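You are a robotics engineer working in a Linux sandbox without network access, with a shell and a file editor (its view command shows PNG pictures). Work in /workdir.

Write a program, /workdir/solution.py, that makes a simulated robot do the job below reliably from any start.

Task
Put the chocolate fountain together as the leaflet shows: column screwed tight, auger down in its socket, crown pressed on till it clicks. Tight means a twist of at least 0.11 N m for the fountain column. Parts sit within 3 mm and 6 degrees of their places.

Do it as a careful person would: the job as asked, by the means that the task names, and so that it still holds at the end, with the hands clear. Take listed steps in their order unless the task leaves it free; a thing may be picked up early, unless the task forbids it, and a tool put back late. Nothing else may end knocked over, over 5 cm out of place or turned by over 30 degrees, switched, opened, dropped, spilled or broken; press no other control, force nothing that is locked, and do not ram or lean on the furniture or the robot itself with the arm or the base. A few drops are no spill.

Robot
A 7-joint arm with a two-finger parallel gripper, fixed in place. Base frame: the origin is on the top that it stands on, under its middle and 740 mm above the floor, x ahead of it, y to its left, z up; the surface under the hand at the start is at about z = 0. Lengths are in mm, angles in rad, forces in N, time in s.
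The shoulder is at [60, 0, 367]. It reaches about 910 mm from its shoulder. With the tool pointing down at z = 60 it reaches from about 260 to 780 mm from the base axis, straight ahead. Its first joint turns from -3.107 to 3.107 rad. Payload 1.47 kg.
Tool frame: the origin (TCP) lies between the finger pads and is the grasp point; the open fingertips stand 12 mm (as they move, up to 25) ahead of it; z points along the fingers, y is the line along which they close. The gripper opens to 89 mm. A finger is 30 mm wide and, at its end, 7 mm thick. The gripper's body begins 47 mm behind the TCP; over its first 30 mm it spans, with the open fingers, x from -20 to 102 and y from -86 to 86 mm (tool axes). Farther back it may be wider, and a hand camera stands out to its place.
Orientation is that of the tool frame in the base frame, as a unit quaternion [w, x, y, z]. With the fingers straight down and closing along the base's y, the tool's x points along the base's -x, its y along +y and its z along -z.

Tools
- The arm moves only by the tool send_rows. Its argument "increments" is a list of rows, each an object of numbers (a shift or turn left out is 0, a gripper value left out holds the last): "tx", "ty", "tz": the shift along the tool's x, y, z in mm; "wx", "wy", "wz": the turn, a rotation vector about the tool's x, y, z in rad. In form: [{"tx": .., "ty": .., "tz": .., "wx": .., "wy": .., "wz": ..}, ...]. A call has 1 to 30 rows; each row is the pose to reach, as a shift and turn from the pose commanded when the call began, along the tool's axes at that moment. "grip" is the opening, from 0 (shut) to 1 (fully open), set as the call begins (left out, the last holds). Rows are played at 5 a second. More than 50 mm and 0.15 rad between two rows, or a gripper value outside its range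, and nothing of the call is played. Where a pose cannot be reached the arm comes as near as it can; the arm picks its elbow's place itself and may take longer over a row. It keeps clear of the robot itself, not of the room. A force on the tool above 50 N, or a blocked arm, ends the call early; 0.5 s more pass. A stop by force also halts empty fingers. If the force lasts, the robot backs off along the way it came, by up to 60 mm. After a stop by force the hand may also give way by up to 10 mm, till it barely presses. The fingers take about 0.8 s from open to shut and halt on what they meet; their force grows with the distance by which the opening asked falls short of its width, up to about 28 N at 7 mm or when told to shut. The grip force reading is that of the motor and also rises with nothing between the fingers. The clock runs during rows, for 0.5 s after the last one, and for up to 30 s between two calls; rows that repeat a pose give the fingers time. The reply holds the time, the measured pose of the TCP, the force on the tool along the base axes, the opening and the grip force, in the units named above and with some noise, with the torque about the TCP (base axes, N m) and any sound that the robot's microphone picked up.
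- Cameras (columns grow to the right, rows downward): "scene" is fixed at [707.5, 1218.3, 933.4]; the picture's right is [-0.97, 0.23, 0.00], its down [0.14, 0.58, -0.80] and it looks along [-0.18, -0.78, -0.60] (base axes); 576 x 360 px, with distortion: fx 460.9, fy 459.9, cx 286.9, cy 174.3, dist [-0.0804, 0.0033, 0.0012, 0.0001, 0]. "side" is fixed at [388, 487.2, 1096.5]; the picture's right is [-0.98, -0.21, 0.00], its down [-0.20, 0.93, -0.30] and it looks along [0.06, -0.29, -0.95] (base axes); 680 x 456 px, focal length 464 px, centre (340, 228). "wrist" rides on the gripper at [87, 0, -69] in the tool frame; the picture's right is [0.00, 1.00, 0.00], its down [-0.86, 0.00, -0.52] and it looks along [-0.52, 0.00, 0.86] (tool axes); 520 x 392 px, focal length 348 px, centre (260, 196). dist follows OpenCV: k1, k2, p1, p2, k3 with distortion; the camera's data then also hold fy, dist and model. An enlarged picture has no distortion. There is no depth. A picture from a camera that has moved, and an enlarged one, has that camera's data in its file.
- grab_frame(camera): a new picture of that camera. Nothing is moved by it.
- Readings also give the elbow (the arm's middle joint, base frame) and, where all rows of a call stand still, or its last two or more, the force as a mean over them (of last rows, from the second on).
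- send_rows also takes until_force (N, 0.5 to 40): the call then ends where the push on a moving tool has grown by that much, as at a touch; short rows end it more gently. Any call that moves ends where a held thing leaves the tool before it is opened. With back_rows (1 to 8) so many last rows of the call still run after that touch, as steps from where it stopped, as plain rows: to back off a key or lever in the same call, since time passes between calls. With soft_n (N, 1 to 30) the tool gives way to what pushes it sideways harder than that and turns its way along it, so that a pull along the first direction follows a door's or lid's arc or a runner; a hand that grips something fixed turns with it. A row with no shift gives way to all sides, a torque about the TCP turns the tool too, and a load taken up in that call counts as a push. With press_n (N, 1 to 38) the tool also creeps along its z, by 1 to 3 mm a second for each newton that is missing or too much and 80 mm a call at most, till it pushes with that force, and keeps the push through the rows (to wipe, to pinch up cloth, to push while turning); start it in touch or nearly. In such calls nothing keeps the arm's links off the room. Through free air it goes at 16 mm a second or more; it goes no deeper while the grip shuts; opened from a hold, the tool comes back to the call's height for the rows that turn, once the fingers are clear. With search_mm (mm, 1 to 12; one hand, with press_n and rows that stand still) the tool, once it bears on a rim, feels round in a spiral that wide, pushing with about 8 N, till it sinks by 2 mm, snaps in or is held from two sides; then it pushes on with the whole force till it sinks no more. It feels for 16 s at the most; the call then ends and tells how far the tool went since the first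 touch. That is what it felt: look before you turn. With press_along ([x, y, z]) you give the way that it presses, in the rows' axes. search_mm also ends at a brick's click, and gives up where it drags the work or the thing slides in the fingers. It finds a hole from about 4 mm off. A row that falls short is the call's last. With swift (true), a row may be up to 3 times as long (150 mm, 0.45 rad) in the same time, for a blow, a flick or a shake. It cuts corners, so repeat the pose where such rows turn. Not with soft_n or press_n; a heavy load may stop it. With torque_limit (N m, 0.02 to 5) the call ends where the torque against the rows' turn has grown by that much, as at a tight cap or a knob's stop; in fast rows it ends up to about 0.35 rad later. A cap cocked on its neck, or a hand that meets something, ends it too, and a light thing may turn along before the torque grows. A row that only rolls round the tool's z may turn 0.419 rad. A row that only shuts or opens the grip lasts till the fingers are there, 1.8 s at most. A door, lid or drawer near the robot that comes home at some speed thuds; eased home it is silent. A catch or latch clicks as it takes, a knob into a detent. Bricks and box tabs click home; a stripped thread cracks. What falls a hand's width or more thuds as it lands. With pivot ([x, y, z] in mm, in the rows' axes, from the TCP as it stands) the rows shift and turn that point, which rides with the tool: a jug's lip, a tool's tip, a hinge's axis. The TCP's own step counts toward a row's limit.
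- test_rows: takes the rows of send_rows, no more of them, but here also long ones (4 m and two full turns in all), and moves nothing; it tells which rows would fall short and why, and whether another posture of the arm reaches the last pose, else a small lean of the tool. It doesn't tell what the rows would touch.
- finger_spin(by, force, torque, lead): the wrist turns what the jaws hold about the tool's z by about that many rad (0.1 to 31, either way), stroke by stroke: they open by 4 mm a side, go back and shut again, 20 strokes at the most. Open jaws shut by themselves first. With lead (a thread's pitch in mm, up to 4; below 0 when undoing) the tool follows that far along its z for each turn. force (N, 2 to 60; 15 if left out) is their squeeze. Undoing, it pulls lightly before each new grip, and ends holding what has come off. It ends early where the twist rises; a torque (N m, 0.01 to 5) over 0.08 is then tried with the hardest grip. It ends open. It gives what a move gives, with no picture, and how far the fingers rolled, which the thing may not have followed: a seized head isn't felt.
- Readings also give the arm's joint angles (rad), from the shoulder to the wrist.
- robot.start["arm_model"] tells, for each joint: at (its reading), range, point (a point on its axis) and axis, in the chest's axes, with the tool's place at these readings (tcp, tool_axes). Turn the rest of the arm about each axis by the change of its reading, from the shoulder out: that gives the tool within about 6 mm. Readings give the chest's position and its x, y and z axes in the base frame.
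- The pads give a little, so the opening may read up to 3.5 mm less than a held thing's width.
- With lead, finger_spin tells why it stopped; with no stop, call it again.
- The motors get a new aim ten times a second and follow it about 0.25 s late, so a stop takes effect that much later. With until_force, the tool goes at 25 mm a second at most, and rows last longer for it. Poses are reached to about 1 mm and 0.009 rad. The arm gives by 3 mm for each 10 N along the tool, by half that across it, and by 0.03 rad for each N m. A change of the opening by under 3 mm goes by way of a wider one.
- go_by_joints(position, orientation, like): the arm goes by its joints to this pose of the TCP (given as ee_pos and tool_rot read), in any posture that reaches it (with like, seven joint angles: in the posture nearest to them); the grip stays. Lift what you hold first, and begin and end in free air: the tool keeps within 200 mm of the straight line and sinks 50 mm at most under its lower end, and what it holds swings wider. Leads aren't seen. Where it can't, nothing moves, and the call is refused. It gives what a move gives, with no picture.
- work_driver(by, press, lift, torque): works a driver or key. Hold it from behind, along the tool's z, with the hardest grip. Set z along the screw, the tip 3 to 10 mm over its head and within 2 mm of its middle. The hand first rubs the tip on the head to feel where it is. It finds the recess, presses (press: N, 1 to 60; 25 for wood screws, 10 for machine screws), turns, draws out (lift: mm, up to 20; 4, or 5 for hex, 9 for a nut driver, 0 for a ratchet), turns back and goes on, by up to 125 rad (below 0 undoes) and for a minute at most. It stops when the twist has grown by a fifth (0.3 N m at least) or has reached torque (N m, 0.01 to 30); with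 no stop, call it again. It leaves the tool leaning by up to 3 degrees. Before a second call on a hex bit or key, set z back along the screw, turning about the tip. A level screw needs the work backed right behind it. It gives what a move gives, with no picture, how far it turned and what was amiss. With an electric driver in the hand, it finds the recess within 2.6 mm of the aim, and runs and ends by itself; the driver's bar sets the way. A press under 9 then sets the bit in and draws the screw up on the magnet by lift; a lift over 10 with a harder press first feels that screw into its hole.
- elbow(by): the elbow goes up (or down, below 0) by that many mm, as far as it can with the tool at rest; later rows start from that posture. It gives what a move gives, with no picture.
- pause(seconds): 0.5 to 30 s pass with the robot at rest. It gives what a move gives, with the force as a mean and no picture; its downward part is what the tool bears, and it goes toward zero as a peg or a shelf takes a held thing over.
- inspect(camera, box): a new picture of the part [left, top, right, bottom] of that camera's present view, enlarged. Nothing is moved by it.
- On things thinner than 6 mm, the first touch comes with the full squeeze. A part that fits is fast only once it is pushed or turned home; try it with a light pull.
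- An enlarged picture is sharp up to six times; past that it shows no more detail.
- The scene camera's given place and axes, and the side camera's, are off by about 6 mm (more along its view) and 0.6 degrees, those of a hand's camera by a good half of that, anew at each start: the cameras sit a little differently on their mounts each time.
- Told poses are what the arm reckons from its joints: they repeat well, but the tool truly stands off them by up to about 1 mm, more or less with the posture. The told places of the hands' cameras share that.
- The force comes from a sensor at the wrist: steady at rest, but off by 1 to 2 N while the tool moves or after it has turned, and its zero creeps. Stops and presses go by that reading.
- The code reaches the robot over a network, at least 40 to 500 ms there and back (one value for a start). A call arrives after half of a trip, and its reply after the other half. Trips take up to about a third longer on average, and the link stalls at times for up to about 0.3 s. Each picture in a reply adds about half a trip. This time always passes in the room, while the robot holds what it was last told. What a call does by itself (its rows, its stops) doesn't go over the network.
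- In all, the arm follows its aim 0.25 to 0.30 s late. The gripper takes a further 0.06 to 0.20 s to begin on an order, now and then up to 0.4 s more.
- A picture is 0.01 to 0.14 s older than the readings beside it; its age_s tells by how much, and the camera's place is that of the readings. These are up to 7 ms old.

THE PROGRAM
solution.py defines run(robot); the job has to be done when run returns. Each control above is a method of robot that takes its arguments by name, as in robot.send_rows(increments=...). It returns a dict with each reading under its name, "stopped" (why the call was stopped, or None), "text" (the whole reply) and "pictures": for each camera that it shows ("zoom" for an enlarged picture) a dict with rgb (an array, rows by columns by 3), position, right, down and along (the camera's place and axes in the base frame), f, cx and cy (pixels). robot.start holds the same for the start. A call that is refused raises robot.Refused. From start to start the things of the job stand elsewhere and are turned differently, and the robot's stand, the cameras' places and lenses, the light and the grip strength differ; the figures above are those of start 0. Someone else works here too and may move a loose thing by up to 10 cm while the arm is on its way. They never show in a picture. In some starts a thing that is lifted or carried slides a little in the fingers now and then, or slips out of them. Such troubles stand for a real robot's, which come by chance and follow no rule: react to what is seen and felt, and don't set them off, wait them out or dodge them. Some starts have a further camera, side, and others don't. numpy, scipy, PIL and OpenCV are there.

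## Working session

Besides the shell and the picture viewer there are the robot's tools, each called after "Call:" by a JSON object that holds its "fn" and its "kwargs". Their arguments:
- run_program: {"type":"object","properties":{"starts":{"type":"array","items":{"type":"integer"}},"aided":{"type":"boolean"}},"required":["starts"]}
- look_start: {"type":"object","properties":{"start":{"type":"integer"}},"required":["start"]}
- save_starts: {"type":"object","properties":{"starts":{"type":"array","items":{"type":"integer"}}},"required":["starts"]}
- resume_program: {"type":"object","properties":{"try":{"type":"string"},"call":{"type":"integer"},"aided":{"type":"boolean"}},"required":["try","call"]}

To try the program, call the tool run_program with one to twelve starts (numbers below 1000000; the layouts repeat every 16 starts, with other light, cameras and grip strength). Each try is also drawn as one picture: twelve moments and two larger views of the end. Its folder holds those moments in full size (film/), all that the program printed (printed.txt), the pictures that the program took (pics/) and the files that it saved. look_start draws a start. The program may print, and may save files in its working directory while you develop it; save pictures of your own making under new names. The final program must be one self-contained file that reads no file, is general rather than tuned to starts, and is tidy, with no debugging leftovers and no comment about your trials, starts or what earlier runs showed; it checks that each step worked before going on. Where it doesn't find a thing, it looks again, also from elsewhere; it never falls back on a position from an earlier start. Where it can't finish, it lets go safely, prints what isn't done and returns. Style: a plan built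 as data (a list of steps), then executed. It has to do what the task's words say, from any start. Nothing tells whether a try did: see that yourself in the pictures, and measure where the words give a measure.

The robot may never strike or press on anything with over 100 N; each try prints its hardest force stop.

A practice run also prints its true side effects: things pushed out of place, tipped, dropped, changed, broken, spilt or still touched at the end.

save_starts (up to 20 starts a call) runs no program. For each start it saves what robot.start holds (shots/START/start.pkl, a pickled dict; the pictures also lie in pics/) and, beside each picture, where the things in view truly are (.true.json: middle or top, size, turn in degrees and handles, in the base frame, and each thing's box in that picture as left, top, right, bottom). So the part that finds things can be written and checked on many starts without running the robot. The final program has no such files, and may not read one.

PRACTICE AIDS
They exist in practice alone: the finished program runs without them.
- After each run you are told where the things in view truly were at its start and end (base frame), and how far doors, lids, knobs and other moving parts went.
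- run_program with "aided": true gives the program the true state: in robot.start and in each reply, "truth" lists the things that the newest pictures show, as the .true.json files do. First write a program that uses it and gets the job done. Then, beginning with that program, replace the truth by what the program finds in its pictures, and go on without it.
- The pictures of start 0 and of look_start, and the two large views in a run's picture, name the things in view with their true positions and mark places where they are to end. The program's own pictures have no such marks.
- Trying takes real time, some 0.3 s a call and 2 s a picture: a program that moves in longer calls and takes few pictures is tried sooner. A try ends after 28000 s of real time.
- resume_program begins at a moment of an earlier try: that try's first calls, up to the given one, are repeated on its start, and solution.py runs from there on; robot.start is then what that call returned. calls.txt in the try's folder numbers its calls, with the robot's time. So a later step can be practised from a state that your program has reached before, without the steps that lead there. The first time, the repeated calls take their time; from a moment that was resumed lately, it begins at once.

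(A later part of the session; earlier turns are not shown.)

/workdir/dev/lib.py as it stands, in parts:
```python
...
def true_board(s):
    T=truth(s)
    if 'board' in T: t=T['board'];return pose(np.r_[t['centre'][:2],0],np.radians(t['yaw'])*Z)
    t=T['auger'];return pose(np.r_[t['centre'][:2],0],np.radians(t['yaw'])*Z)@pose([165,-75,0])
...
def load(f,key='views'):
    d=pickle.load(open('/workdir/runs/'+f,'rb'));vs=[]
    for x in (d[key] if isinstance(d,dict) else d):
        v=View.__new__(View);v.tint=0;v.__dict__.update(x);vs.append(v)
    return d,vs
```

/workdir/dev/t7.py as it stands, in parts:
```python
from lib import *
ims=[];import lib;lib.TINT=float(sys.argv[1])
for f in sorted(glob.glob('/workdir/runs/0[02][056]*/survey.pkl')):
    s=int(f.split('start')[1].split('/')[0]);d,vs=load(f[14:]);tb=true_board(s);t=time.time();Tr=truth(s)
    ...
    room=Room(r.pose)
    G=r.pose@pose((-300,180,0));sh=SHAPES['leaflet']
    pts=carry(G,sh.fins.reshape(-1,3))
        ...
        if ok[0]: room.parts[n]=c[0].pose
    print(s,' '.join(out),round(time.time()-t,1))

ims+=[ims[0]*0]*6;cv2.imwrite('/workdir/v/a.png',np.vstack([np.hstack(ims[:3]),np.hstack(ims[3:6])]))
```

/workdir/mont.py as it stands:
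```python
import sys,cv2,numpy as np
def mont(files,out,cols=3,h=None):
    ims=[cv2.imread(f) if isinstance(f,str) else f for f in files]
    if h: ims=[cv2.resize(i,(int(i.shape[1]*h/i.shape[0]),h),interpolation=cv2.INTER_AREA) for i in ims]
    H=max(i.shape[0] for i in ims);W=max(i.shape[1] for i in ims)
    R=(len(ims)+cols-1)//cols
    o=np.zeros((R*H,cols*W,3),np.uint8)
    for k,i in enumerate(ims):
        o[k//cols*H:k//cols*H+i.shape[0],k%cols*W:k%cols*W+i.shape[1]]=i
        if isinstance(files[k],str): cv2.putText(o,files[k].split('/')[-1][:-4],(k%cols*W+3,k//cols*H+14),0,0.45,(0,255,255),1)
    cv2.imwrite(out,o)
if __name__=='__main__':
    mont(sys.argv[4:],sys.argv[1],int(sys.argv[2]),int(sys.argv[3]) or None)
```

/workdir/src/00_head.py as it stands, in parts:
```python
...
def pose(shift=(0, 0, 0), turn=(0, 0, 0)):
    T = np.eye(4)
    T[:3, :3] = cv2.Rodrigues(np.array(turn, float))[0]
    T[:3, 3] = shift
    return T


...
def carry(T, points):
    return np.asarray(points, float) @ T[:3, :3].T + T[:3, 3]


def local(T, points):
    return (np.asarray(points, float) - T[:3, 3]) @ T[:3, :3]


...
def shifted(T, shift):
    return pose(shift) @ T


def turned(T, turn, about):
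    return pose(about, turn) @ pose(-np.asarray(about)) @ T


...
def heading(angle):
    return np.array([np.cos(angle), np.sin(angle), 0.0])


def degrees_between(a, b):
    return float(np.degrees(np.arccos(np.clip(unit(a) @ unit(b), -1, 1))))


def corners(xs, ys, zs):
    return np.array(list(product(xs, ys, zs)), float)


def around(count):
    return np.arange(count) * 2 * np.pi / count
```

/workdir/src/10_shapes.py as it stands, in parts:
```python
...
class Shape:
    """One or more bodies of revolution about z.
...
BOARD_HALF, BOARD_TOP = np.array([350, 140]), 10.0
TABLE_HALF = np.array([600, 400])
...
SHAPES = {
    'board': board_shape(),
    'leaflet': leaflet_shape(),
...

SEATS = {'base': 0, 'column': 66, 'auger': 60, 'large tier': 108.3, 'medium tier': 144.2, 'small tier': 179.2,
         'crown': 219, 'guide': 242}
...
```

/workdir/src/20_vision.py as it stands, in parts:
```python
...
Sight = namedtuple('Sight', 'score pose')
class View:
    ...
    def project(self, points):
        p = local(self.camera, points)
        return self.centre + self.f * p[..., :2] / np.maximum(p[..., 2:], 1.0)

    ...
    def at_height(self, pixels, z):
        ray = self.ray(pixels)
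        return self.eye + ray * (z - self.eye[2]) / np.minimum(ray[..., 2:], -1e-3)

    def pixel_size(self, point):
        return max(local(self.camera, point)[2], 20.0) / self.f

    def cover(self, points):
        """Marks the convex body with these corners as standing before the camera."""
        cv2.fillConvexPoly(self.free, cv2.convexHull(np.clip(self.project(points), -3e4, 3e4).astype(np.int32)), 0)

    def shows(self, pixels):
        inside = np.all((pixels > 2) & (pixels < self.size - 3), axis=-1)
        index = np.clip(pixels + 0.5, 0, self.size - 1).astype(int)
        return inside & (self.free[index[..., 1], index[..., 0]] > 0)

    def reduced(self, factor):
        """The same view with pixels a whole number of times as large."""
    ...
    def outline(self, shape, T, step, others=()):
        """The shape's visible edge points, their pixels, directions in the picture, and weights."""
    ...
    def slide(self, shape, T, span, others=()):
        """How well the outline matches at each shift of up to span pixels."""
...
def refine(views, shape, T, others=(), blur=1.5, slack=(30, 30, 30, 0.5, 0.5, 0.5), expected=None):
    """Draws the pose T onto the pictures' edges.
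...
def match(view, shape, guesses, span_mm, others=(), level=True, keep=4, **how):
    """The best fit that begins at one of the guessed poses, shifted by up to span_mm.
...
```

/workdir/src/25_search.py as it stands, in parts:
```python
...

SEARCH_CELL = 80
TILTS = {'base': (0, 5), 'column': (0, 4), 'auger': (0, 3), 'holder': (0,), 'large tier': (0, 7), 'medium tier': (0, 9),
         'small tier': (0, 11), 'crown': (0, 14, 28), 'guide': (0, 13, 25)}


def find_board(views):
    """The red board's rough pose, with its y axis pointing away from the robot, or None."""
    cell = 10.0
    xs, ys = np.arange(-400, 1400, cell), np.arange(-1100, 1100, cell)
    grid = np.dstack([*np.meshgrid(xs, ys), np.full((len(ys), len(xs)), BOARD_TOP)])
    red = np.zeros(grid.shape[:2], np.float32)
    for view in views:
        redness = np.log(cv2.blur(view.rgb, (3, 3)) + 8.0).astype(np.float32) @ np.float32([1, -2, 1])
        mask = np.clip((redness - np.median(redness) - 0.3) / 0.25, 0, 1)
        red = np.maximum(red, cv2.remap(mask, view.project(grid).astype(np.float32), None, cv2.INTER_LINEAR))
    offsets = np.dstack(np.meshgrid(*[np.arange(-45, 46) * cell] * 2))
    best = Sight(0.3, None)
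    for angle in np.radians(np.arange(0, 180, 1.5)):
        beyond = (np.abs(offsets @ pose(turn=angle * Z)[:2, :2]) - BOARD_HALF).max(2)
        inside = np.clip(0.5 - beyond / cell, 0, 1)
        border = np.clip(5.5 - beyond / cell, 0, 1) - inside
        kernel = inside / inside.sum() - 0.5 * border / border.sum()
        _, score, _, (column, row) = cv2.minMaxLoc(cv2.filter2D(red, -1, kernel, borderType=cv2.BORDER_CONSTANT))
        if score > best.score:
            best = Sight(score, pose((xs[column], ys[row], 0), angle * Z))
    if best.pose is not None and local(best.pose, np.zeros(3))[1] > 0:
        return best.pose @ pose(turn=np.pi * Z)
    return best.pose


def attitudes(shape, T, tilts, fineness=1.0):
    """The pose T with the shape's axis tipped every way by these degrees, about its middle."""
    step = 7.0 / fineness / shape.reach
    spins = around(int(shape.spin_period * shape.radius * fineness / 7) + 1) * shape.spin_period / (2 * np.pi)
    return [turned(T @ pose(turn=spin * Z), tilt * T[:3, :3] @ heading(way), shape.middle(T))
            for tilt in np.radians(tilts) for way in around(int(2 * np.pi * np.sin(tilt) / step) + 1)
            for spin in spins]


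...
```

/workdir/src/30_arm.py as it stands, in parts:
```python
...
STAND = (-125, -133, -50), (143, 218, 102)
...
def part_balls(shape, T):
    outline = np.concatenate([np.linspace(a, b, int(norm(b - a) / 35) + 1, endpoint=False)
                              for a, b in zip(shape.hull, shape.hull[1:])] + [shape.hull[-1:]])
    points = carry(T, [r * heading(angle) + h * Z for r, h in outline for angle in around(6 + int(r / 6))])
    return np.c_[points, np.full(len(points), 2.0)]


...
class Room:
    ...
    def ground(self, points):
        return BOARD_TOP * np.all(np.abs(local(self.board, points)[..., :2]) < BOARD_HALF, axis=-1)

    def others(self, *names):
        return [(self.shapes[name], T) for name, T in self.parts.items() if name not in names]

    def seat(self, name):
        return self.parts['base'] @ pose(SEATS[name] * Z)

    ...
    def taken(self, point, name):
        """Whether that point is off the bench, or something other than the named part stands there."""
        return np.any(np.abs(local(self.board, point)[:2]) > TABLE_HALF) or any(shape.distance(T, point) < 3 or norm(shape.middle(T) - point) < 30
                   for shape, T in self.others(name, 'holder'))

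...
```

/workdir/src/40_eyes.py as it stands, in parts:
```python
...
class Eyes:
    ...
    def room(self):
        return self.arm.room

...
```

View /workdir/v/a.png

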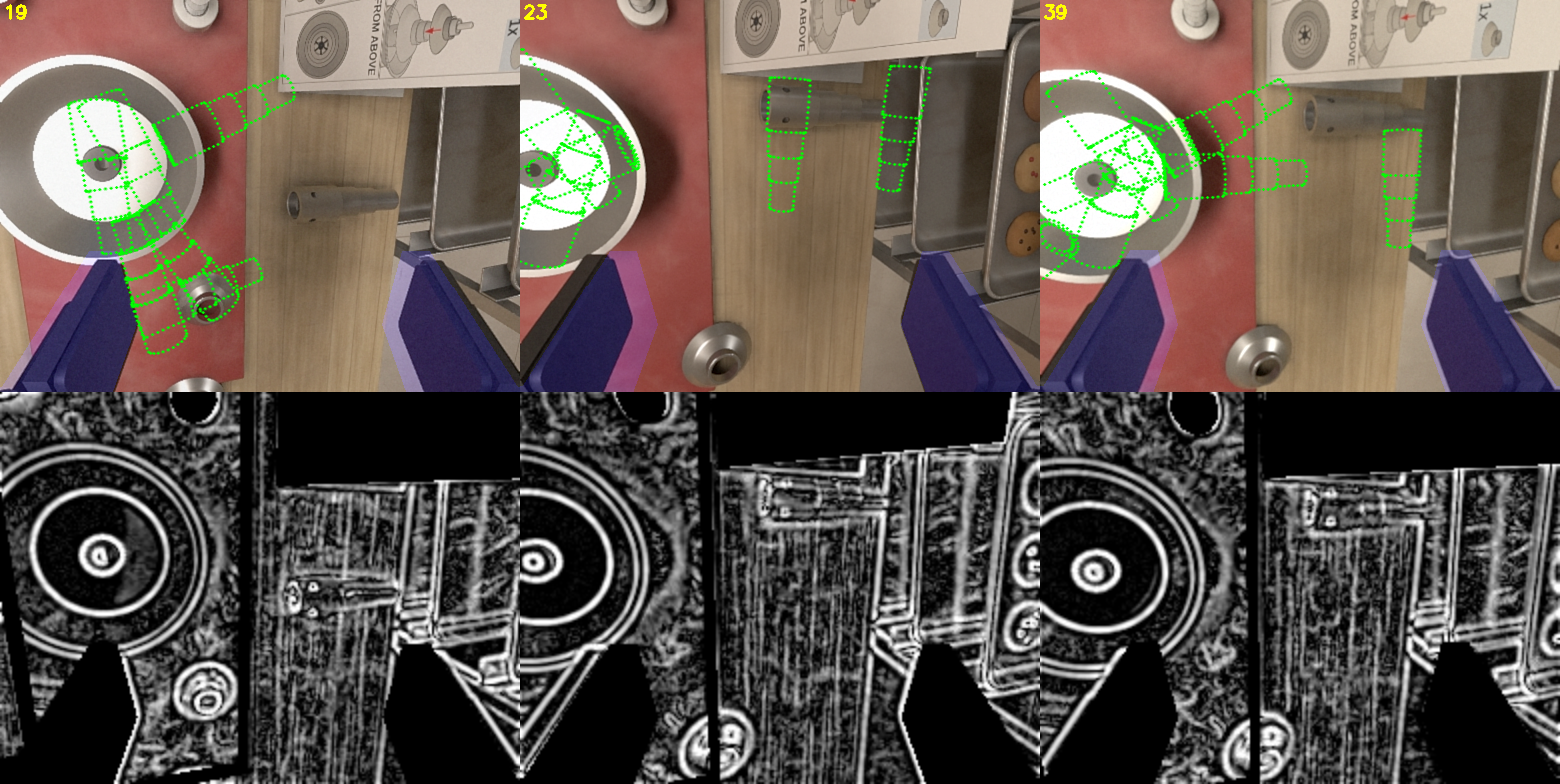

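```bash
cd /workdir && cat > dev/t6.py <<'E'
from lib import *
ims=[]
for f in [sorted(glob.glob(f'/workdir/runs/0*_start{s}/survey.pkl'))[-1] for s in (16,17,34,35,21,38,39,24,26,44,29,28)]:
    s=int(f.split('start')[1].split('/')[0]);d,vs=load(f[14:]);tb=true_board(s)
    xs=np.arange(-700,700,3.5);ys=np.arange(520,-520,-3.5);g=carry(tb,np.dstack([*np.meshgrid(xs,ys),np.zeros((len(ys),len(xs)))]))
    acc=0;w=1e-6
    for v in vs:
        p=v.project(g);k=v.shows(p)[...,None]*np.exp(-norm(p-v.centre,axis=2)[...,None]/15)*1e6;acc=acc+cv2.remap(v.rgb,p.astype(np.float32),None,1)*k;w=w+k
    im=(acc/w).astype(np.uint8)[...,::-1].copy()
    cv2.rectangle(im,(int(100/3.5),int(120/3.5)),(int(1300/3.5),int(920/3.5)),(0,255,0),1);cv2.putText(im,str(s%16),(3,18),0,.6,(0,255,255),2);ims.append(im)
cv2.imwrite('/workdir/v/a.png',np.vstack([np.hstack(ims[i:i+4]) for i in (0,4,8)]))
E
python3 dev/t6.py
```

```text
(no output)
```

View /workdir/v/a.png

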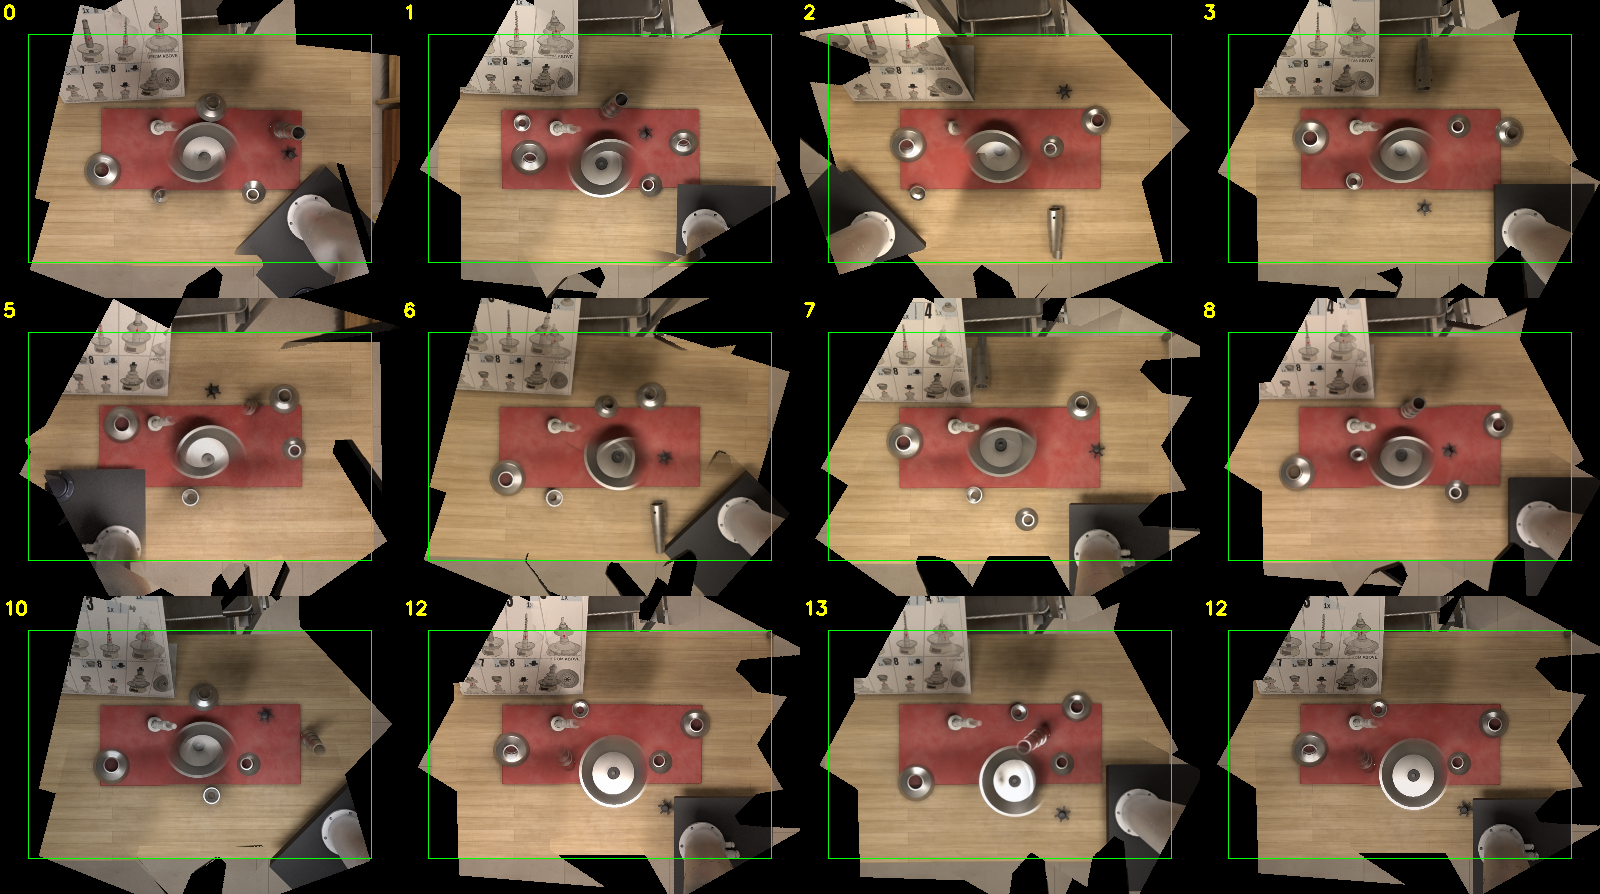

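```bash
cd /workdir && python3 - <<'E'
s=open('/workdir/src/25_search.py').read()
a=s.index("SEARCH_CELL = 80");b=s.index("def find_board")
s=s[:a]+"SEARCH_CELL = 80\nON_THE_BENCH = (30, 30, 0.1, 1e-3, 1e-3, 0.05)\n\n\n"+s[b:]
a=s.index("def attitudes(")
s=s[:a]+'''def find_leaflet(views, board):
    """The pose of the leaflet that stands behind the board, or None."""
    shape, sights = SHAPES['leaflet'], []
    for x in range(-420, 421, 120):
        T = board @ pose((x, 190, 0))
        view = max(views, key=lambda view: view.shows(view.project(carry(T, shape.fins))).sum())
        guesses = [T @ pose(turn=angle * Z) for angle in np.radians(np.arange(-8, 9))]
        sight = match(view, shape, guesses, 70, keep=2, slack=ON_THE_BENCH, blur=3)
        sights.append(Sight(view.slide(shape, sight.pose, 0).item(), sight.pose))
    best = max(sights, key=lambda sight: sight.score)
    return best.pose if best.score > 0.08 else None


def attitudes(shape, T, tilts, fineness=1.0):
    """The pose T with the shape's axis tipped every way by these degrees, about its middle."""
    step = 7.0 / fineness / shape.reach
    spins = around(int(shape.spin_period * shape.radius * fineness / 7) + 1) * shape.spin_period / (2 * np.pi)
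    return [turned(T @ pose(turn=spin * Z), tilt * T[:3, :3] @ heading(way), shape.middle(T))
            for tilt in np.radians(tilts) for way in around(int(2 * np.pi * np.sin(tilt) / step) + 1)
            for spin in spins]


def resting(shape, T, floor):
    """The pose T, raised or lowered till the shape touches that height."""
    r, h = shape.hull.T
    return shifted(T, (floor - np.min(T[2, 3] + h * T[2, 2] - r * norm(T[:2, 2]))) * Z)


def unexplained(view, factor, room, name, top):
    """A reduced view that shows the bench up to that height, less the known things but the named one."""
    view = view.reduced(factor)
    view.tint, before = 1.5, view.free
    view.free = np.ones_like(before)
    bench = carry(room.board, corners(*np.linspace(20 - TABLE_HALF, TABLE_HALF - 20, 12).T, (0, top)))
    view.cover(bench[local(view.camera, bench)[:, 2] > 50])
    view.free = before * (1 - view.free)
    for shape, T in room.others(name):
        view.cover(part_balls(shape, T)[:, :3])
    view.cover(corners(*np.transpose(STAND)))
    view.cover(carry(room.leaflet, SHAPES['leaflet'].fins.reshape(-1, 3)))
    for edge in SHAPES['board'].fins:
        view.cover(carry(room.board, (edge[:, None] + corners((-4, 4), (-4, 4), (-BOARD_TOP, 0))).reshape(-1, 3)))
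    return view


def search(views, name, tilts, spots, room):
    """Where around the spots the part may rest at one of the tilts, the likeliest places first."""
    shape, found = room.shapes[name], []
    turns = attitudes(shape, pose(), tilts, 0.7)
    top = 2 * shape.middle(resting(shape, turns[0], 0))[2]
    fine, coarse = ([unexplained(view, factor, room, name, top * (top > 60)) for view in views]
                    for factor in (1, 1 + (shape.reach > 80)))
    for spot in spots:
        probes = spot + corners(*[(-SEARCH_CELL, 0, SEARCH_CELL)] * 2, (0, top))
        shown = [view.shows(view.project(probes)).mean() - degrees_between(view.eye - spot, Z) / 200 for view in views]
        for index in [i for i in np.argsort(shown)[-2:] if shown[i] > max(max(shown) - 0.25, 0)]:
            view = coarse[index]
            for T in turns:
                T = resting(shape, shifted(T, spot), room.ground(spot))
                middle = shape.middle(T)
                span = int(0.65 * SEARCH_CELL / view.pixel_size(middle)) + 1
                _, score, _, at = cv2.minMaxLoc(view.slide(shape, T, span))
                T = shifted(T, view.at_height(view.project(middle) + at - span, middle[2]) - middle)
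                found.append((score, T, index))
    found.sort(key=lambda item: -item[0])
    places, sights = [], []
    for _, T, index in found:
        middle = shape.middle(T)
        if len(sights) < 12 and all(norm(middle - place) > 15 for place in places) and not room.taken(middle, name):
            places.append(middle)
            how = dict(slack=(30, 30, 3, 0.2, 0.2, 0.5), expected=T)
            T = match(fine[index], shape, attitudes(shape, T, PARTS[name].tilts), 10, keep=2, **how).pose
            score, T = refine(fine, shape, T, blur=3, **how)
            shown = sum(view.shows(view.outline(shape, T, 5)[1]).mean() for view in fine)
            sights.append(Sight(score * min(shown, 1) ** 0.5, T))
    return sorted(sights, key=lambda sight: -sight.score)


'''
open('/workdir/src/25_search.py','w').write(s)

s=open('/workdir/src/10_shapes.py').read()
a=s.index("SEATS = {")
s=s[:a]+'''# A grip: the tool's lean from the part's axis (degrees), how far beside the axis and at what height
# of the part the pads' leading corner lies, the part's width there, and how awkward the grip is.
Grip = namedtuple('Grip', 'lean beside height width cost')

# A part: the height of its seat on the base, how far above the seat it enters its close fit, by how many
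# degrees it may stand askew, at what tilts it rests when fallen, and its grips.
Part = namedtuple('Part', 'seat entry tilts fallen grips')

PARTS = {
    'base': Part(0, 0, (0, 5), (), []),
    'column': Part(66, 12, (0, 4), (94,), [
        Grip(0, 15, 131, 32, 0), Grip(20, 11, 130, 32, 0.4), Grip(45, 6, 98, 38, 1), Grip(55, 5, 66, 44, 0.9),
        Grip(70, -2, 66, 44, 1), Grip(85, -9, 66, 44, 1.3), Grip(120, -13, 30, 50, 2), Grip(140, -13, 30, 50, 2.5),
        Grip(140, -13, 15, 50, 3.5)]),
    'auger': Part(60, 153, (0, 3), (90,), [
        Grip(0, 15, 177, 12, 0), Grip(20, 10, 175, 12, 0.5), Grip(40, 5, 174, 12, 1.2), Grip(60, 9, 174, 12, 2),
        Grip(80, -1, 174, 12, 2.5)]),
    'large tier': Part(108.3, 33, (0, 7), (180,), [
        Grip(45, 1, 23.5, 53, 0), Grip(38, 2, 23.5, 53, 0.5), Grip(55, 0, 23.5, 53, 0.7), Grip(0, 15, 24, 53, 1)]),
    'medium tier': Part(144.2, 33, (0, 9), (180,), [
        Grip(30, 5, 19.5, 47, 0), Grip(42, 2, 19.5, 47, 0.2), Grip(55, 0, 19.5, 47, 0.9), Grip(0, 15, 20, 47, 1)]),
    'small tier': Part(179.2, 40, (0, 11), (180,), [
        Grip(0, 15, 17.5, 41, 0), Grip(20, 8, 16.5, 41, 0.3), Grip(40, 2, 16.5, 41, 0.8)]),
    'crown': Part(219, 12, (0, 14, 28), (72, 90, 180), [
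        Grip(0, 15, 13, 54, 0), Grip(20, 8, 13, 54, 0.3), Grip(40, 2, 12, 54, 0.8), Grip(60, 0, 12, 54, 1.5)]),
    'guide': Part(242, 18, (0, 13, 25), (128, 180), [
        Grip(0, 15, 14, 25, 0), Grip(20, 8, 13, 25, 0.3), Grip(40, 2, 13, 25, 0.8), Grip(55, 0, 13, 25, 1.5)]),
}


def assembled(names):
    """The shape of the base with these parts in their seats."""
    return Shape(*[SHAPES[name].profiles[0] + (0, PARTS[name].seat, 0) for name in names])


'''
open('/workdir/src/10_shapes.py','w').write(s)
s=open('/workdir/src/30_arm.py').read()
s=s.replace("SEATS[name]","PARTS[name].seat")
open('/workdir/src/30_arm.py','w').write(s)
s=open('/workdir/dev/t7.py').read()
a=s.index("    G=r.pose@pose((-300");b=s.index("    out=[]")
s=s[:a]+"    room.leaflet=find_leaflet(vs,room.board)\n"+s[b:]
s=s.replace("print(s,' '","print(s,local(room.board,room.leaflet[:3,3])[:2].round(),round(max(v.slide(SHAPES['leaflet'],room.leaflet,0).item() for v in vs),2),' '").replace(";import lib;lib.TINT=float(sys.argv[1])","").replace("survey.pkl')):","survey.pkl'))[int(sys.argv[1])::2]:").replace("ims+=[ims[0]*0]*6","ims+=[vs[0].rgb*0]*6")
open('/workdir/dev/t7.py','w').write(s)
E
(python3 dev/t7.py 1 > /tmp/a 2>&1 &  python3 dev/t7.py 0 > /tmp/b 2>&1; wait); sed 's/bas.*cro/cro/' /tmp/a /tmp/b; grep -c '!!' /tmp/a /tmp/b
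```

```text
16 [-267.  168.] 0.23 cro 0.39/0.15 gui 0.41/0.10 col 0.50/0.21 17.5
18 [-302.  168.] 0.18 cro 0.34/0.11 gui 0.37/0.10 [0.10] col 0.33/0.13 27.7
21 [-322.  177.] 0.23 cro 0.43/0.13 gui 0.25/0.13 col 0.33/0.20 16.5
24 [-300.  172.] 0.13 cro 0.38/0.16 gui 0.24/0.14 col 0.34/0.22 13.1
28 [ 53. 162.] 0.16 cro 0.54/0.17 gui 0.38/0.20 col 0.36/0.21 16.0
23 [-309.  160.] 0.28 cro 0.53/0.14 gui 0.39/0.15 [0.12] col 0.31/0.16 25.0
29 [-392.  179.] 0.12 cro 0.49/0.15 gui 0.33/0.13 col 0.45/0.14 15.3
35 [-372.  184.] 0.18 cro 0.50/0.22 gui 0.39/0.14 [0.16] col 0.32/0.31 25.3
39 [-309.  160.] 0.27 cro 0.45/0.07 gui 0.36/0.18 [0.11] col 0.26/0.20 26.4
7 [-308.  162.] 0.29 cro 0.57/0.10 gui 0.35/0.13 [0.16] col 0.40/0.19 29.4
17 [-292.  192.] 0.26 cro 0.68/0.30 gui 0.25/0.11 col 0.37/0.24 18.5
19 [-287.  184.] 0.27 cro 0.61/0.15 gui 0.41/0.12 [0.27] col 0.37/0.21 26.9
22 [-310.  193.] 0.23 cro 0.48/0.15 gui 0.30/0.12 [0.16] col 0.41/0.13 25.5
26 [-299.  177.] 0.25 cro 0.58/0.17 gui 0.32/0.12 col 0.54/0.19 16.1
29 [-392.  176.] 0.15 cro 0.38/0.15 gui 0.32/0.14 col 0.33/0.13 16.2
24 [-297.  171.] 0.25 cro 0.40/0.11 gui 0.31/0.11 col 0.39/0.14 15.2
34 [-302.  168.] 0.22 cro 0.31/0.31!! gui 0.47/0.15 [0.29] col 0.39/0.22 25.6
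38 [-310.  193.] 0.24 cro 0.51/0.10 gui 0.30/0.12 [0.17] col 0.38/0.19 25.9
44 [ 45. 162.] 0.2 cro 0.70/0.19 gui 0.36/0.18 col 0.57/0.22 16.1
/tmp/a:1
/tmp/b:1
```

```bash
cd /workdir && ls src dev && wc -l src/* && cat src/00_head.py src/10_shapes.py
```

```text
dev:
build.sh
fake.py
lib.py
meas.py
meas2.py
mini.py
rbuild.sh
rect.py
rings.py
t1.py
t2.py
t3.py
t4.py
t5.py
t6.py
t7.py
x_a.py
x_b.py
x_common.py
x_survey.py

src:
00_head.py
10_shapes.py
20_vision.py
25_search.py
30_arm.py
40_eyes.py
   87 src/00_head.py
  191 src/10_shapes.py
  231 src/20_vision.py
  109 src/25_search.py
  375 src/30_arm.py
   59 src/40_eyes.py
 1052 total
"""Puts the chocolate fountain together in the leaflet's order.

The parts are found by matching the edges of their shapes to the hand camera's pictures.
The job is the list PLAN at the end of the file. Lengths are in mm, angles in rad unless
named as degrees, and a pose is a 4 x 4 matrix in the robot's base frame.
"""
from collections import namedtuple
from itertools import product

import cv2
import numpy as np
from numpy.lib.stride_tricks import sliding_window_view
from numpy.linalg import inv, norm
from scipy.optimize import least_squares
from scipy.spatial.transform import Rotation

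X, Y, Z = np.eye(3)


class Trouble(Exception):
    """A step did not go as meant."""


# ---------------------------------------------------------------- geometry

def unit(v):
    return v / (norm(v, axis=-1, keepdims=True) + 1e-12)


def pose(shift=(0, 0, 0), turn=(0, 0, 0)):
    T = np.eye(4)
    T[:3, :3] = cv2.Rodrigues(np.array(turn, float))[0]
    T[:3, 3] = shift
    return T


def frame(origin, z, x=None):
    """The pose at origin with that z axis, and its x axis as near to x as may be."""
    z = unit(np.asarray(z, float))
    if x is None:
        x = X if abs(z[0]) < 0.9 else Y
    y = unit(np.cross(z, x))
    T = np.eye(4)
    T[:3] = np.c_[np.cross(y, z), y, z, origin]
    return T


def carry(T, points):
    return np.asarray(points, float) @ T[:3, :3].T + T[:3, 3]


def local(T, points):
    return (np.asarray(points, float) - T[:3, 3]) @ T[:3, :3]


def on_axis(T, height):
    return T[:3, 3] + height * T[:3, 2]


def shifted(T, shift):
    return pose(shift) @ T


def turned(T, turn, about):
    return pose(about, turn) @ pose(-np.asarray(about)) @ T


def turn_of(T):
    return Rotation.from_matrix(T[..., :3, :3]).as_rotvec()


def heading(angle):
    return np.array([np.cos(angle), np.sin(angle), 0.0])


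def degrees_between(a, b):
    return float(np.degrees(np.arccos(np.clip(unit(a) @ unit(b), -1, 1))))


def corners(xs, ys, zs):
    return np.array(list(product(xs, ys, zs)), float)


def around(count):
    return np.arange(count) * 2 * np.pi / count


# ---------------------------------------------------------------- the parts' shapes

class Shape:
    """One or more bodies of revolution about z.

    profiles: corners (radius, height, weight) of each section, counterclockwise. The weight tells
    how clearly the corner shows as a ring; a side between two corners of no weight has no outline.
    fins: outlines, counterclockwise, of flat pieces that stand out from the body.
    envelope: a section that holds the fins too.
    """

    def __init__(self, *profiles, fins=(), fin_thickness=0.0, spin_period=0.0, envelope=None):
        self.profiles = [np.array(profile, float) for profile in profiles]
        first, second = (np.concatenate([np.roll(p, -ahead, axis=0) for p in self.profiles]) for ahead in (0, 1))
        self.rings, self.outlined = first[first[:, 2] > 0], first[:, 2] + second[:, 2] > 0
        self.start, self.end = first[:, :2], second[:, :2]
        self.normal = unit((self.end - self.start)[:, ::-1] * [1, -1])
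        self.fins, self.fin_thickness = np.array(fins, float).reshape(-1, 2, 3), fin_thickness
        self.spin_period = spin_period
        sections = [p[:, :2] for p in self.profiles] if envelope is None else [np.array(envelope, float)]
        outer = np.concatenate(sections)
        hull = cv2.convexHull(np.float32(np.r_[outer, outer * [-1, 1]]))[:, 0]
        self.hull = np.array(sorted(hull[hull[:, 0] >= 0].tolist(), key=lambda corner: corner[1]))
        self.radius, self.height = outer.max(axis=0)
        self.reach = np.hypot(self.radius, self.height / 2)
        air = np.ones((int(self.height) + 241, int(self.radius) + 121), np.uint8)
        for section in sections:
            cv2.fillPoly(air, [np.round(section + [0, 120]).astype(np.int32)], 0)
        self.field = cv2.distanceTransform(air, cv2.DIST_L2, cv2.DIST_MASK_PRECISE)

    def middle(self, T):
        return on_axis(T, self.height / 2)

    def distance(self, T, points):
        """How far the points are from the body at pose T, up to about 120 mm."""
        p = local(T, points)
        rows = np.clip(p[..., 2] + 120.5, 0, self.field.shape[0] - 1).astype(int)
        columns = np.minimum(np.hypot(p[..., 0], p[..., 1]) + 0.5, self.field.shape[1] - 1).astype(int)
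        return self.field[rows, columns]

    def hides(self, points, eye):
        """Which points the body hides from the eye, all in the body's own frame."""
        d = unit(eye - points)
        nr, nh = self.normal.T
        a, b, e = ((m[:, :2] * n[:, :2]).sum(1)[:, None] for m, n in ((d, d), (points, d), (points, points)))
        u = (self.normal * self.start).sum(1) - nh * points[:, 2:]
        v = nh * d[:, 2:]
        disc = nr ** 2 * (b * b - a * e) + 2 * b * u * v + a * u * u + e * v * v
        root = np.abs(nr) * np.sqrt(np.maximum(disc, 0))
        low, high = np.minimum(self.start, self.end) - 0.01, np.maximum(self.start, self.end) + 0.01
        far = norm(eye - points, axis=1)[:, None]
        hidden = np.zeros(len(points), bool)
        for sign in (1, -1):
            t = (sign * root - nr ** 2 * b - u * v) / (nr ** 2 * a - v * v + 1e-12)
            r, h = np.sqrt(np.abs(a * t * t + 2 * b * t + e)), points[:, 2:] + t * d[:, 2:]
            hidden |= ((disc >= 0) & (t > 0.4) & (t < far) & (r > low[:, 0]) & (r < high[:, 0])
                       & (h > low[:, 1]) & (h < high[:, 1])).any(1)
        return hidden

    def edges(self, eye, step):
        """Points, tangents and weights of the edges that the eye sees, in the body's frame."""
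        points, tangents, weights = [], [], []
        for r, h, weight in self.rings:
            angle = around(max(8, int(2 * np.pi * r / step)))
            c, s = np.cos(angle), np.sin(angle)
            points.append(np.stack([r * c, r * s, h + 0 * c], 1))
            tangents.append(np.stack([-s, c, 0 * c], 1))
            weights.append(weight + 0 * c)
        to_eye = eye - self.fins[:, 0]
        upper_edge = np.sign(np.cross(self.fins[:, 1] - self.fins[:, 0], to_eye)[:, 2] * to_eye[:, 2])
        lines = list(self.fins + upper_edge[:, None, None] * self.fin_thickness / 2 * Z)
        away, bearing = np.hypot(eye[0], eye[1]) + 1e-9, np.arctan2(eye[1], eye[0])
        for r0, h0, r1, h1, nr, nh in np.c_[self.start, self.end, self.normal][self.outlined]:
            cosine = (r0 - nh * (eye[2] - h0) / nr) / away if nr > 0.1 else 2
            if abs(cosine) < 1 and h1 - h0 > 2:
                for side in (1, -1):
                    out = heading(bearing + side * np.arccos(cosine))
                    lines.append((r0 * out + h0 * Z, r1 * out + h1 * Z))
        a, b = np.reshape(lines, (-1, 2, 3)).transpose(1, 0, 2)
        lengths = norm(b - a, axis=1)
        run = np.arange(step / 2, lengths.sum(), step)
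        line = np.searchsorted(np.cumsum(lengths), run)
        tangents.append(unit(b - a)[line])
        points.append(b[line] - (np.cumsum(lengths)[line] - run)[:, None] * tangents[-1])
        weights.append(np.ones(len(run)))
        points, tangents, weights = map(np.concatenate, (points, tangents, weights))
        seen = ~self.hides(points, eye)
        return points[seen], tangents[seen], weights[seen]


def tier_shape(rim, knee, bore, height):
    neck = height - 13
    return Shape([(rim, 0, 1), (*knee, 0), (bore + 4.1, neck, 0.6), (bore + 4.1, height - 0.7, 0.3),
                  (bore + 3.3, height, 0.8), (bore, height, 1), (bore, neck - 1.4, 0.7), (bore + 1.5, neck - 3, 0),
                  (knee[0] - 1, knee[1] - 2.5, 0), (rim - 3, 0, 0.5)])


def spokes(inner, outer, half_width, height):
    outline = [(inner, -half_width, height), (outer, -half_width, height),
               (outer, half_width, height), (inner, half_width, height)]
    return [carry(pose(turn=angle * Z), line) for angle in around(6) for line in zip(outline, outline[1:])]


def helix(radius, low, high, pitch):
    points = [radius * heading(2 * np.pi * h / pitch) + h * Z for h in np.arange(low, high, pitch / 24)]
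    return list(zip(points, points[1:]))


def drawing(lines, radius, height):
    """The shape of a thing that is known by straight lines alone."""
    return Shape([(0, 0, 0), (1, 0, 0), (0, 1, 0)], fins=lines, spin_period=2 * np.pi,
                 envelope=[(0, 0), (radius, 0), (0, height)])


def board_shape():
    rim = [(*BOARD_HALF * side, BOARD_TOP) for side in np.array([(1, 1), (-1, 1), (-1, -1), (1, -1), (1, 1)])]
    return drawing(list(zip(rim, rim[1:])), 250, BOARD_TOP)


def leaflet_shape():
    up = unit(np.array([0, LEAFLET_LEAN, LEAFLET_HEIGHT]))
    lines = [(x * X + 7 * up, x * X + 272 * up) for x in (-201, -121, -40, 40, 121, 201)]
    lines += [(x * X, x * X + 305 * up) for x in (-LEAFLET_HALF_WIDTH, LEAFLET_HALF_WIDTH)]
    lines += [(-201 * X + s * up, 201 * X + s * up) for s in (0, 140, 272, 305)]
    return drawing(lines, 120, LEAFLET_HEIGHT)


BOARD_HALF, BOARD_TOP = np.array([350, 140]), 10.0
TABLE_HALF = np.array([600, 400])
LEAFLET_HALF_WIDTH, LEAFLET_LEAN, LEAFLET_DEPTH, LEAFLET_HEIGHT = 210, 150, 195, 265

SHAPES = {
    'board': board_shape(),
    'leaflet': leaflet_shape(),
    'base': Shape([(0, 3.5, 0), (78, 3.5, 0.5), (68, 56, 0), (64, 60, 0), (98, 93.5, 0.1), (98, 96, 1), (90.9, 96, 1),
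                   (62, 66, 1), (17.9, 66, 1), (17.9, 76.5, 1), (16.4, 78, 1), (6.45, 78, 1), (6.45, 60, 0),
                   (0, 60, 0)]),
    'column': Shape([(25, 0, 0.7), (25, 62, 0.8), (22, 62, 0.6), (22, 94, 0.8), (19, 94, 0.6), (19, 126, 0.8),
                     (16, 126, 0.6), (16, 165, 1.5), (13.4, 165, 0.5), (12.4, 164, 1.5), (12.4, 14, 0),
                     (18.4, 14, 0), (18.4, 1, 1), (19.4, 0, 1)]),
    'auger': Shape([(0, 0, 0), (5, 0, 0.3), (5, 18, 0), (11, 18, 1), (11, 26, 1), (9, 26, 0), (9, 160, 0),
                    (4.5, 160, 0), (4.5, 167.5, 0), (6, 169.5, 0.5), (6, 197, 0.5), (3.7, 200, 1), (0, 200, 0)],
                   fins=helix(11, 29, 164, 20), spin_period=2 * np.pi,
                   envelope=[(0, 0), (5, 0), (5, 18), (11, 18), (11, 166), (6, 169), (6, 200), (0, 200)]),
    'holder': Shape([(23.5, 0, 0.7), (23.5, 28, 1), (21.5, 30, 0), (12.5, 30, 0.5), (12.5, 0, 0)]),
    'large tier': tier_shape(64, (49, 14), 22.4, 35),
    'medium tier': tier_shape(52, (40, 11.5), 19.4, 31),
    'small tier': tier_shape(41, (31, 10), 16.4, 28),
    'crown': Shape([(20.5, 0, 0.5), (20.5, 14, 0), (27, 19, 0.5), (27, 30, 1), (24, 30, 1), (24, 20, 0.8),
                    (12.4, 15.5, 1), (12.4, 12, 0.4), (16.2, 12, 0), (16.2, 1, 0.5), (17.2, 0, 0.5)]),
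    'guide': Shape([(11.5, 0, 0.3), (11.5, 7, 0), (12.4, 7, 0), (12.4, 29, 0.7), (10.5, 31, 0), (0.9, 31, 0.5),
                    (0.9, 26, 0), (6.6, 26, 0), (6.6, 0, 0.5)],
                   fins=spokes(12.5, 27.9, 2.85, 9), fin_thickness=2.5, spin_period=np.pi / 3,
                   envelope=[(0, 0), (12, 0), (12, 7), (28, 7), (28, 11), (12.4, 11), (12.4, 31), (0, 31)]),
}

# A grip: the tool's lean from the part's axis (degrees), how far beside the axis and at what height
# of the part the pads' leading corner lies, the part's width there, and how awkward the grip is.
Grip = namedtuple('Grip', 'lean beside height width cost')

# A part: the height of its seat on the base, how far above the seat it enters its close fit, by how many
# degrees it may stand askew, at what tilts it rests when fallen, and its grips.
Part = namedtuple('Part', 'seat entry tilts fallen grips')

PARTS = {
    'base': Part(0, 0, (0, 5), (), []),
    'column': Part(66, 12, (0, 4), (94,), [
        Grip(0, 15, 131, 32, 0), Grip(20, 11, 130, 32, 0.4), Grip(45, 6, 98, 38, 1), Grip(55, 5, 66, 44, 0.9),
        Grip(70, -2, 66, 44, 1), Grip(85, -9, 66, 44, 1.3), Grip(120, -13, 30, 50, 2), Grip(140, -13, 30, 50, 2.5),
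        Grip(140, -13, 15, 50, 3.5)]),
    'auger': Part(60, 153, (0, 3), (90,), [
        Grip(0, 15, 177, 12, 0), Grip(20, 10, 175, 12, 0.5), Grip(40, 5, 174, 12, 1.2), Grip(60, 9, 174, 12, 2),
        Grip(80, -1, 174, 12, 2.5)]),
    'large tier': Part(108.3, 33, (0, 7), (180,), [
        Grip(45, 1, 23.5, 53, 0), Grip(38, 2, 23.5, 53, 0.5), Grip(55, 0, 23.5, 53, 0.7), Grip(0, 15, 24, 53, 1)]),
    'medium tier': Part(144.2, 33, (0, 9), (180,), [
        Grip(30, 5, 19.5, 47, 0), Grip(42, 2, 19.5, 47, 0.2), Grip(55, 0, 19.5, 47, 0.9), Grip(0, 15, 20, 47, 1)]),
    'small tier': Part(179.2, 40, (0, 11), (180,), [
        Grip(0, 15, 17.5, 41, 0), Grip(20, 8, 16.5, 41, 0.3), Grip(40, 2, 16.5, 41, 0.8)]),
    'crown': Part(219, 12, (0, 14, 28), (72, 90, 180), [
        Grip(0, 15, 13, 54, 0), Grip(20, 8, 13, 54, 0.3), Grip(40, 2, 12, 54, 0.8), Grip(60, 0, 12, 54, 1.5)]),
    'guide': Part(242, 18, (0, 13, 25), (128, 180), [
        Grip(0, 15, 14, 25, 0), Grip(20, 8, 13, 25, 0.3), Grip(40, 2, 13, 25, 0.8), Grip(55, 0, 13, 25, 1.5)]),
}


def assembled(names):
    """The shape of the base with these parts in their seats."""
    return Shape(*[SHAPES[name].profiles[0] + (0, PARTS[name].seat, 0) for name in names])
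```

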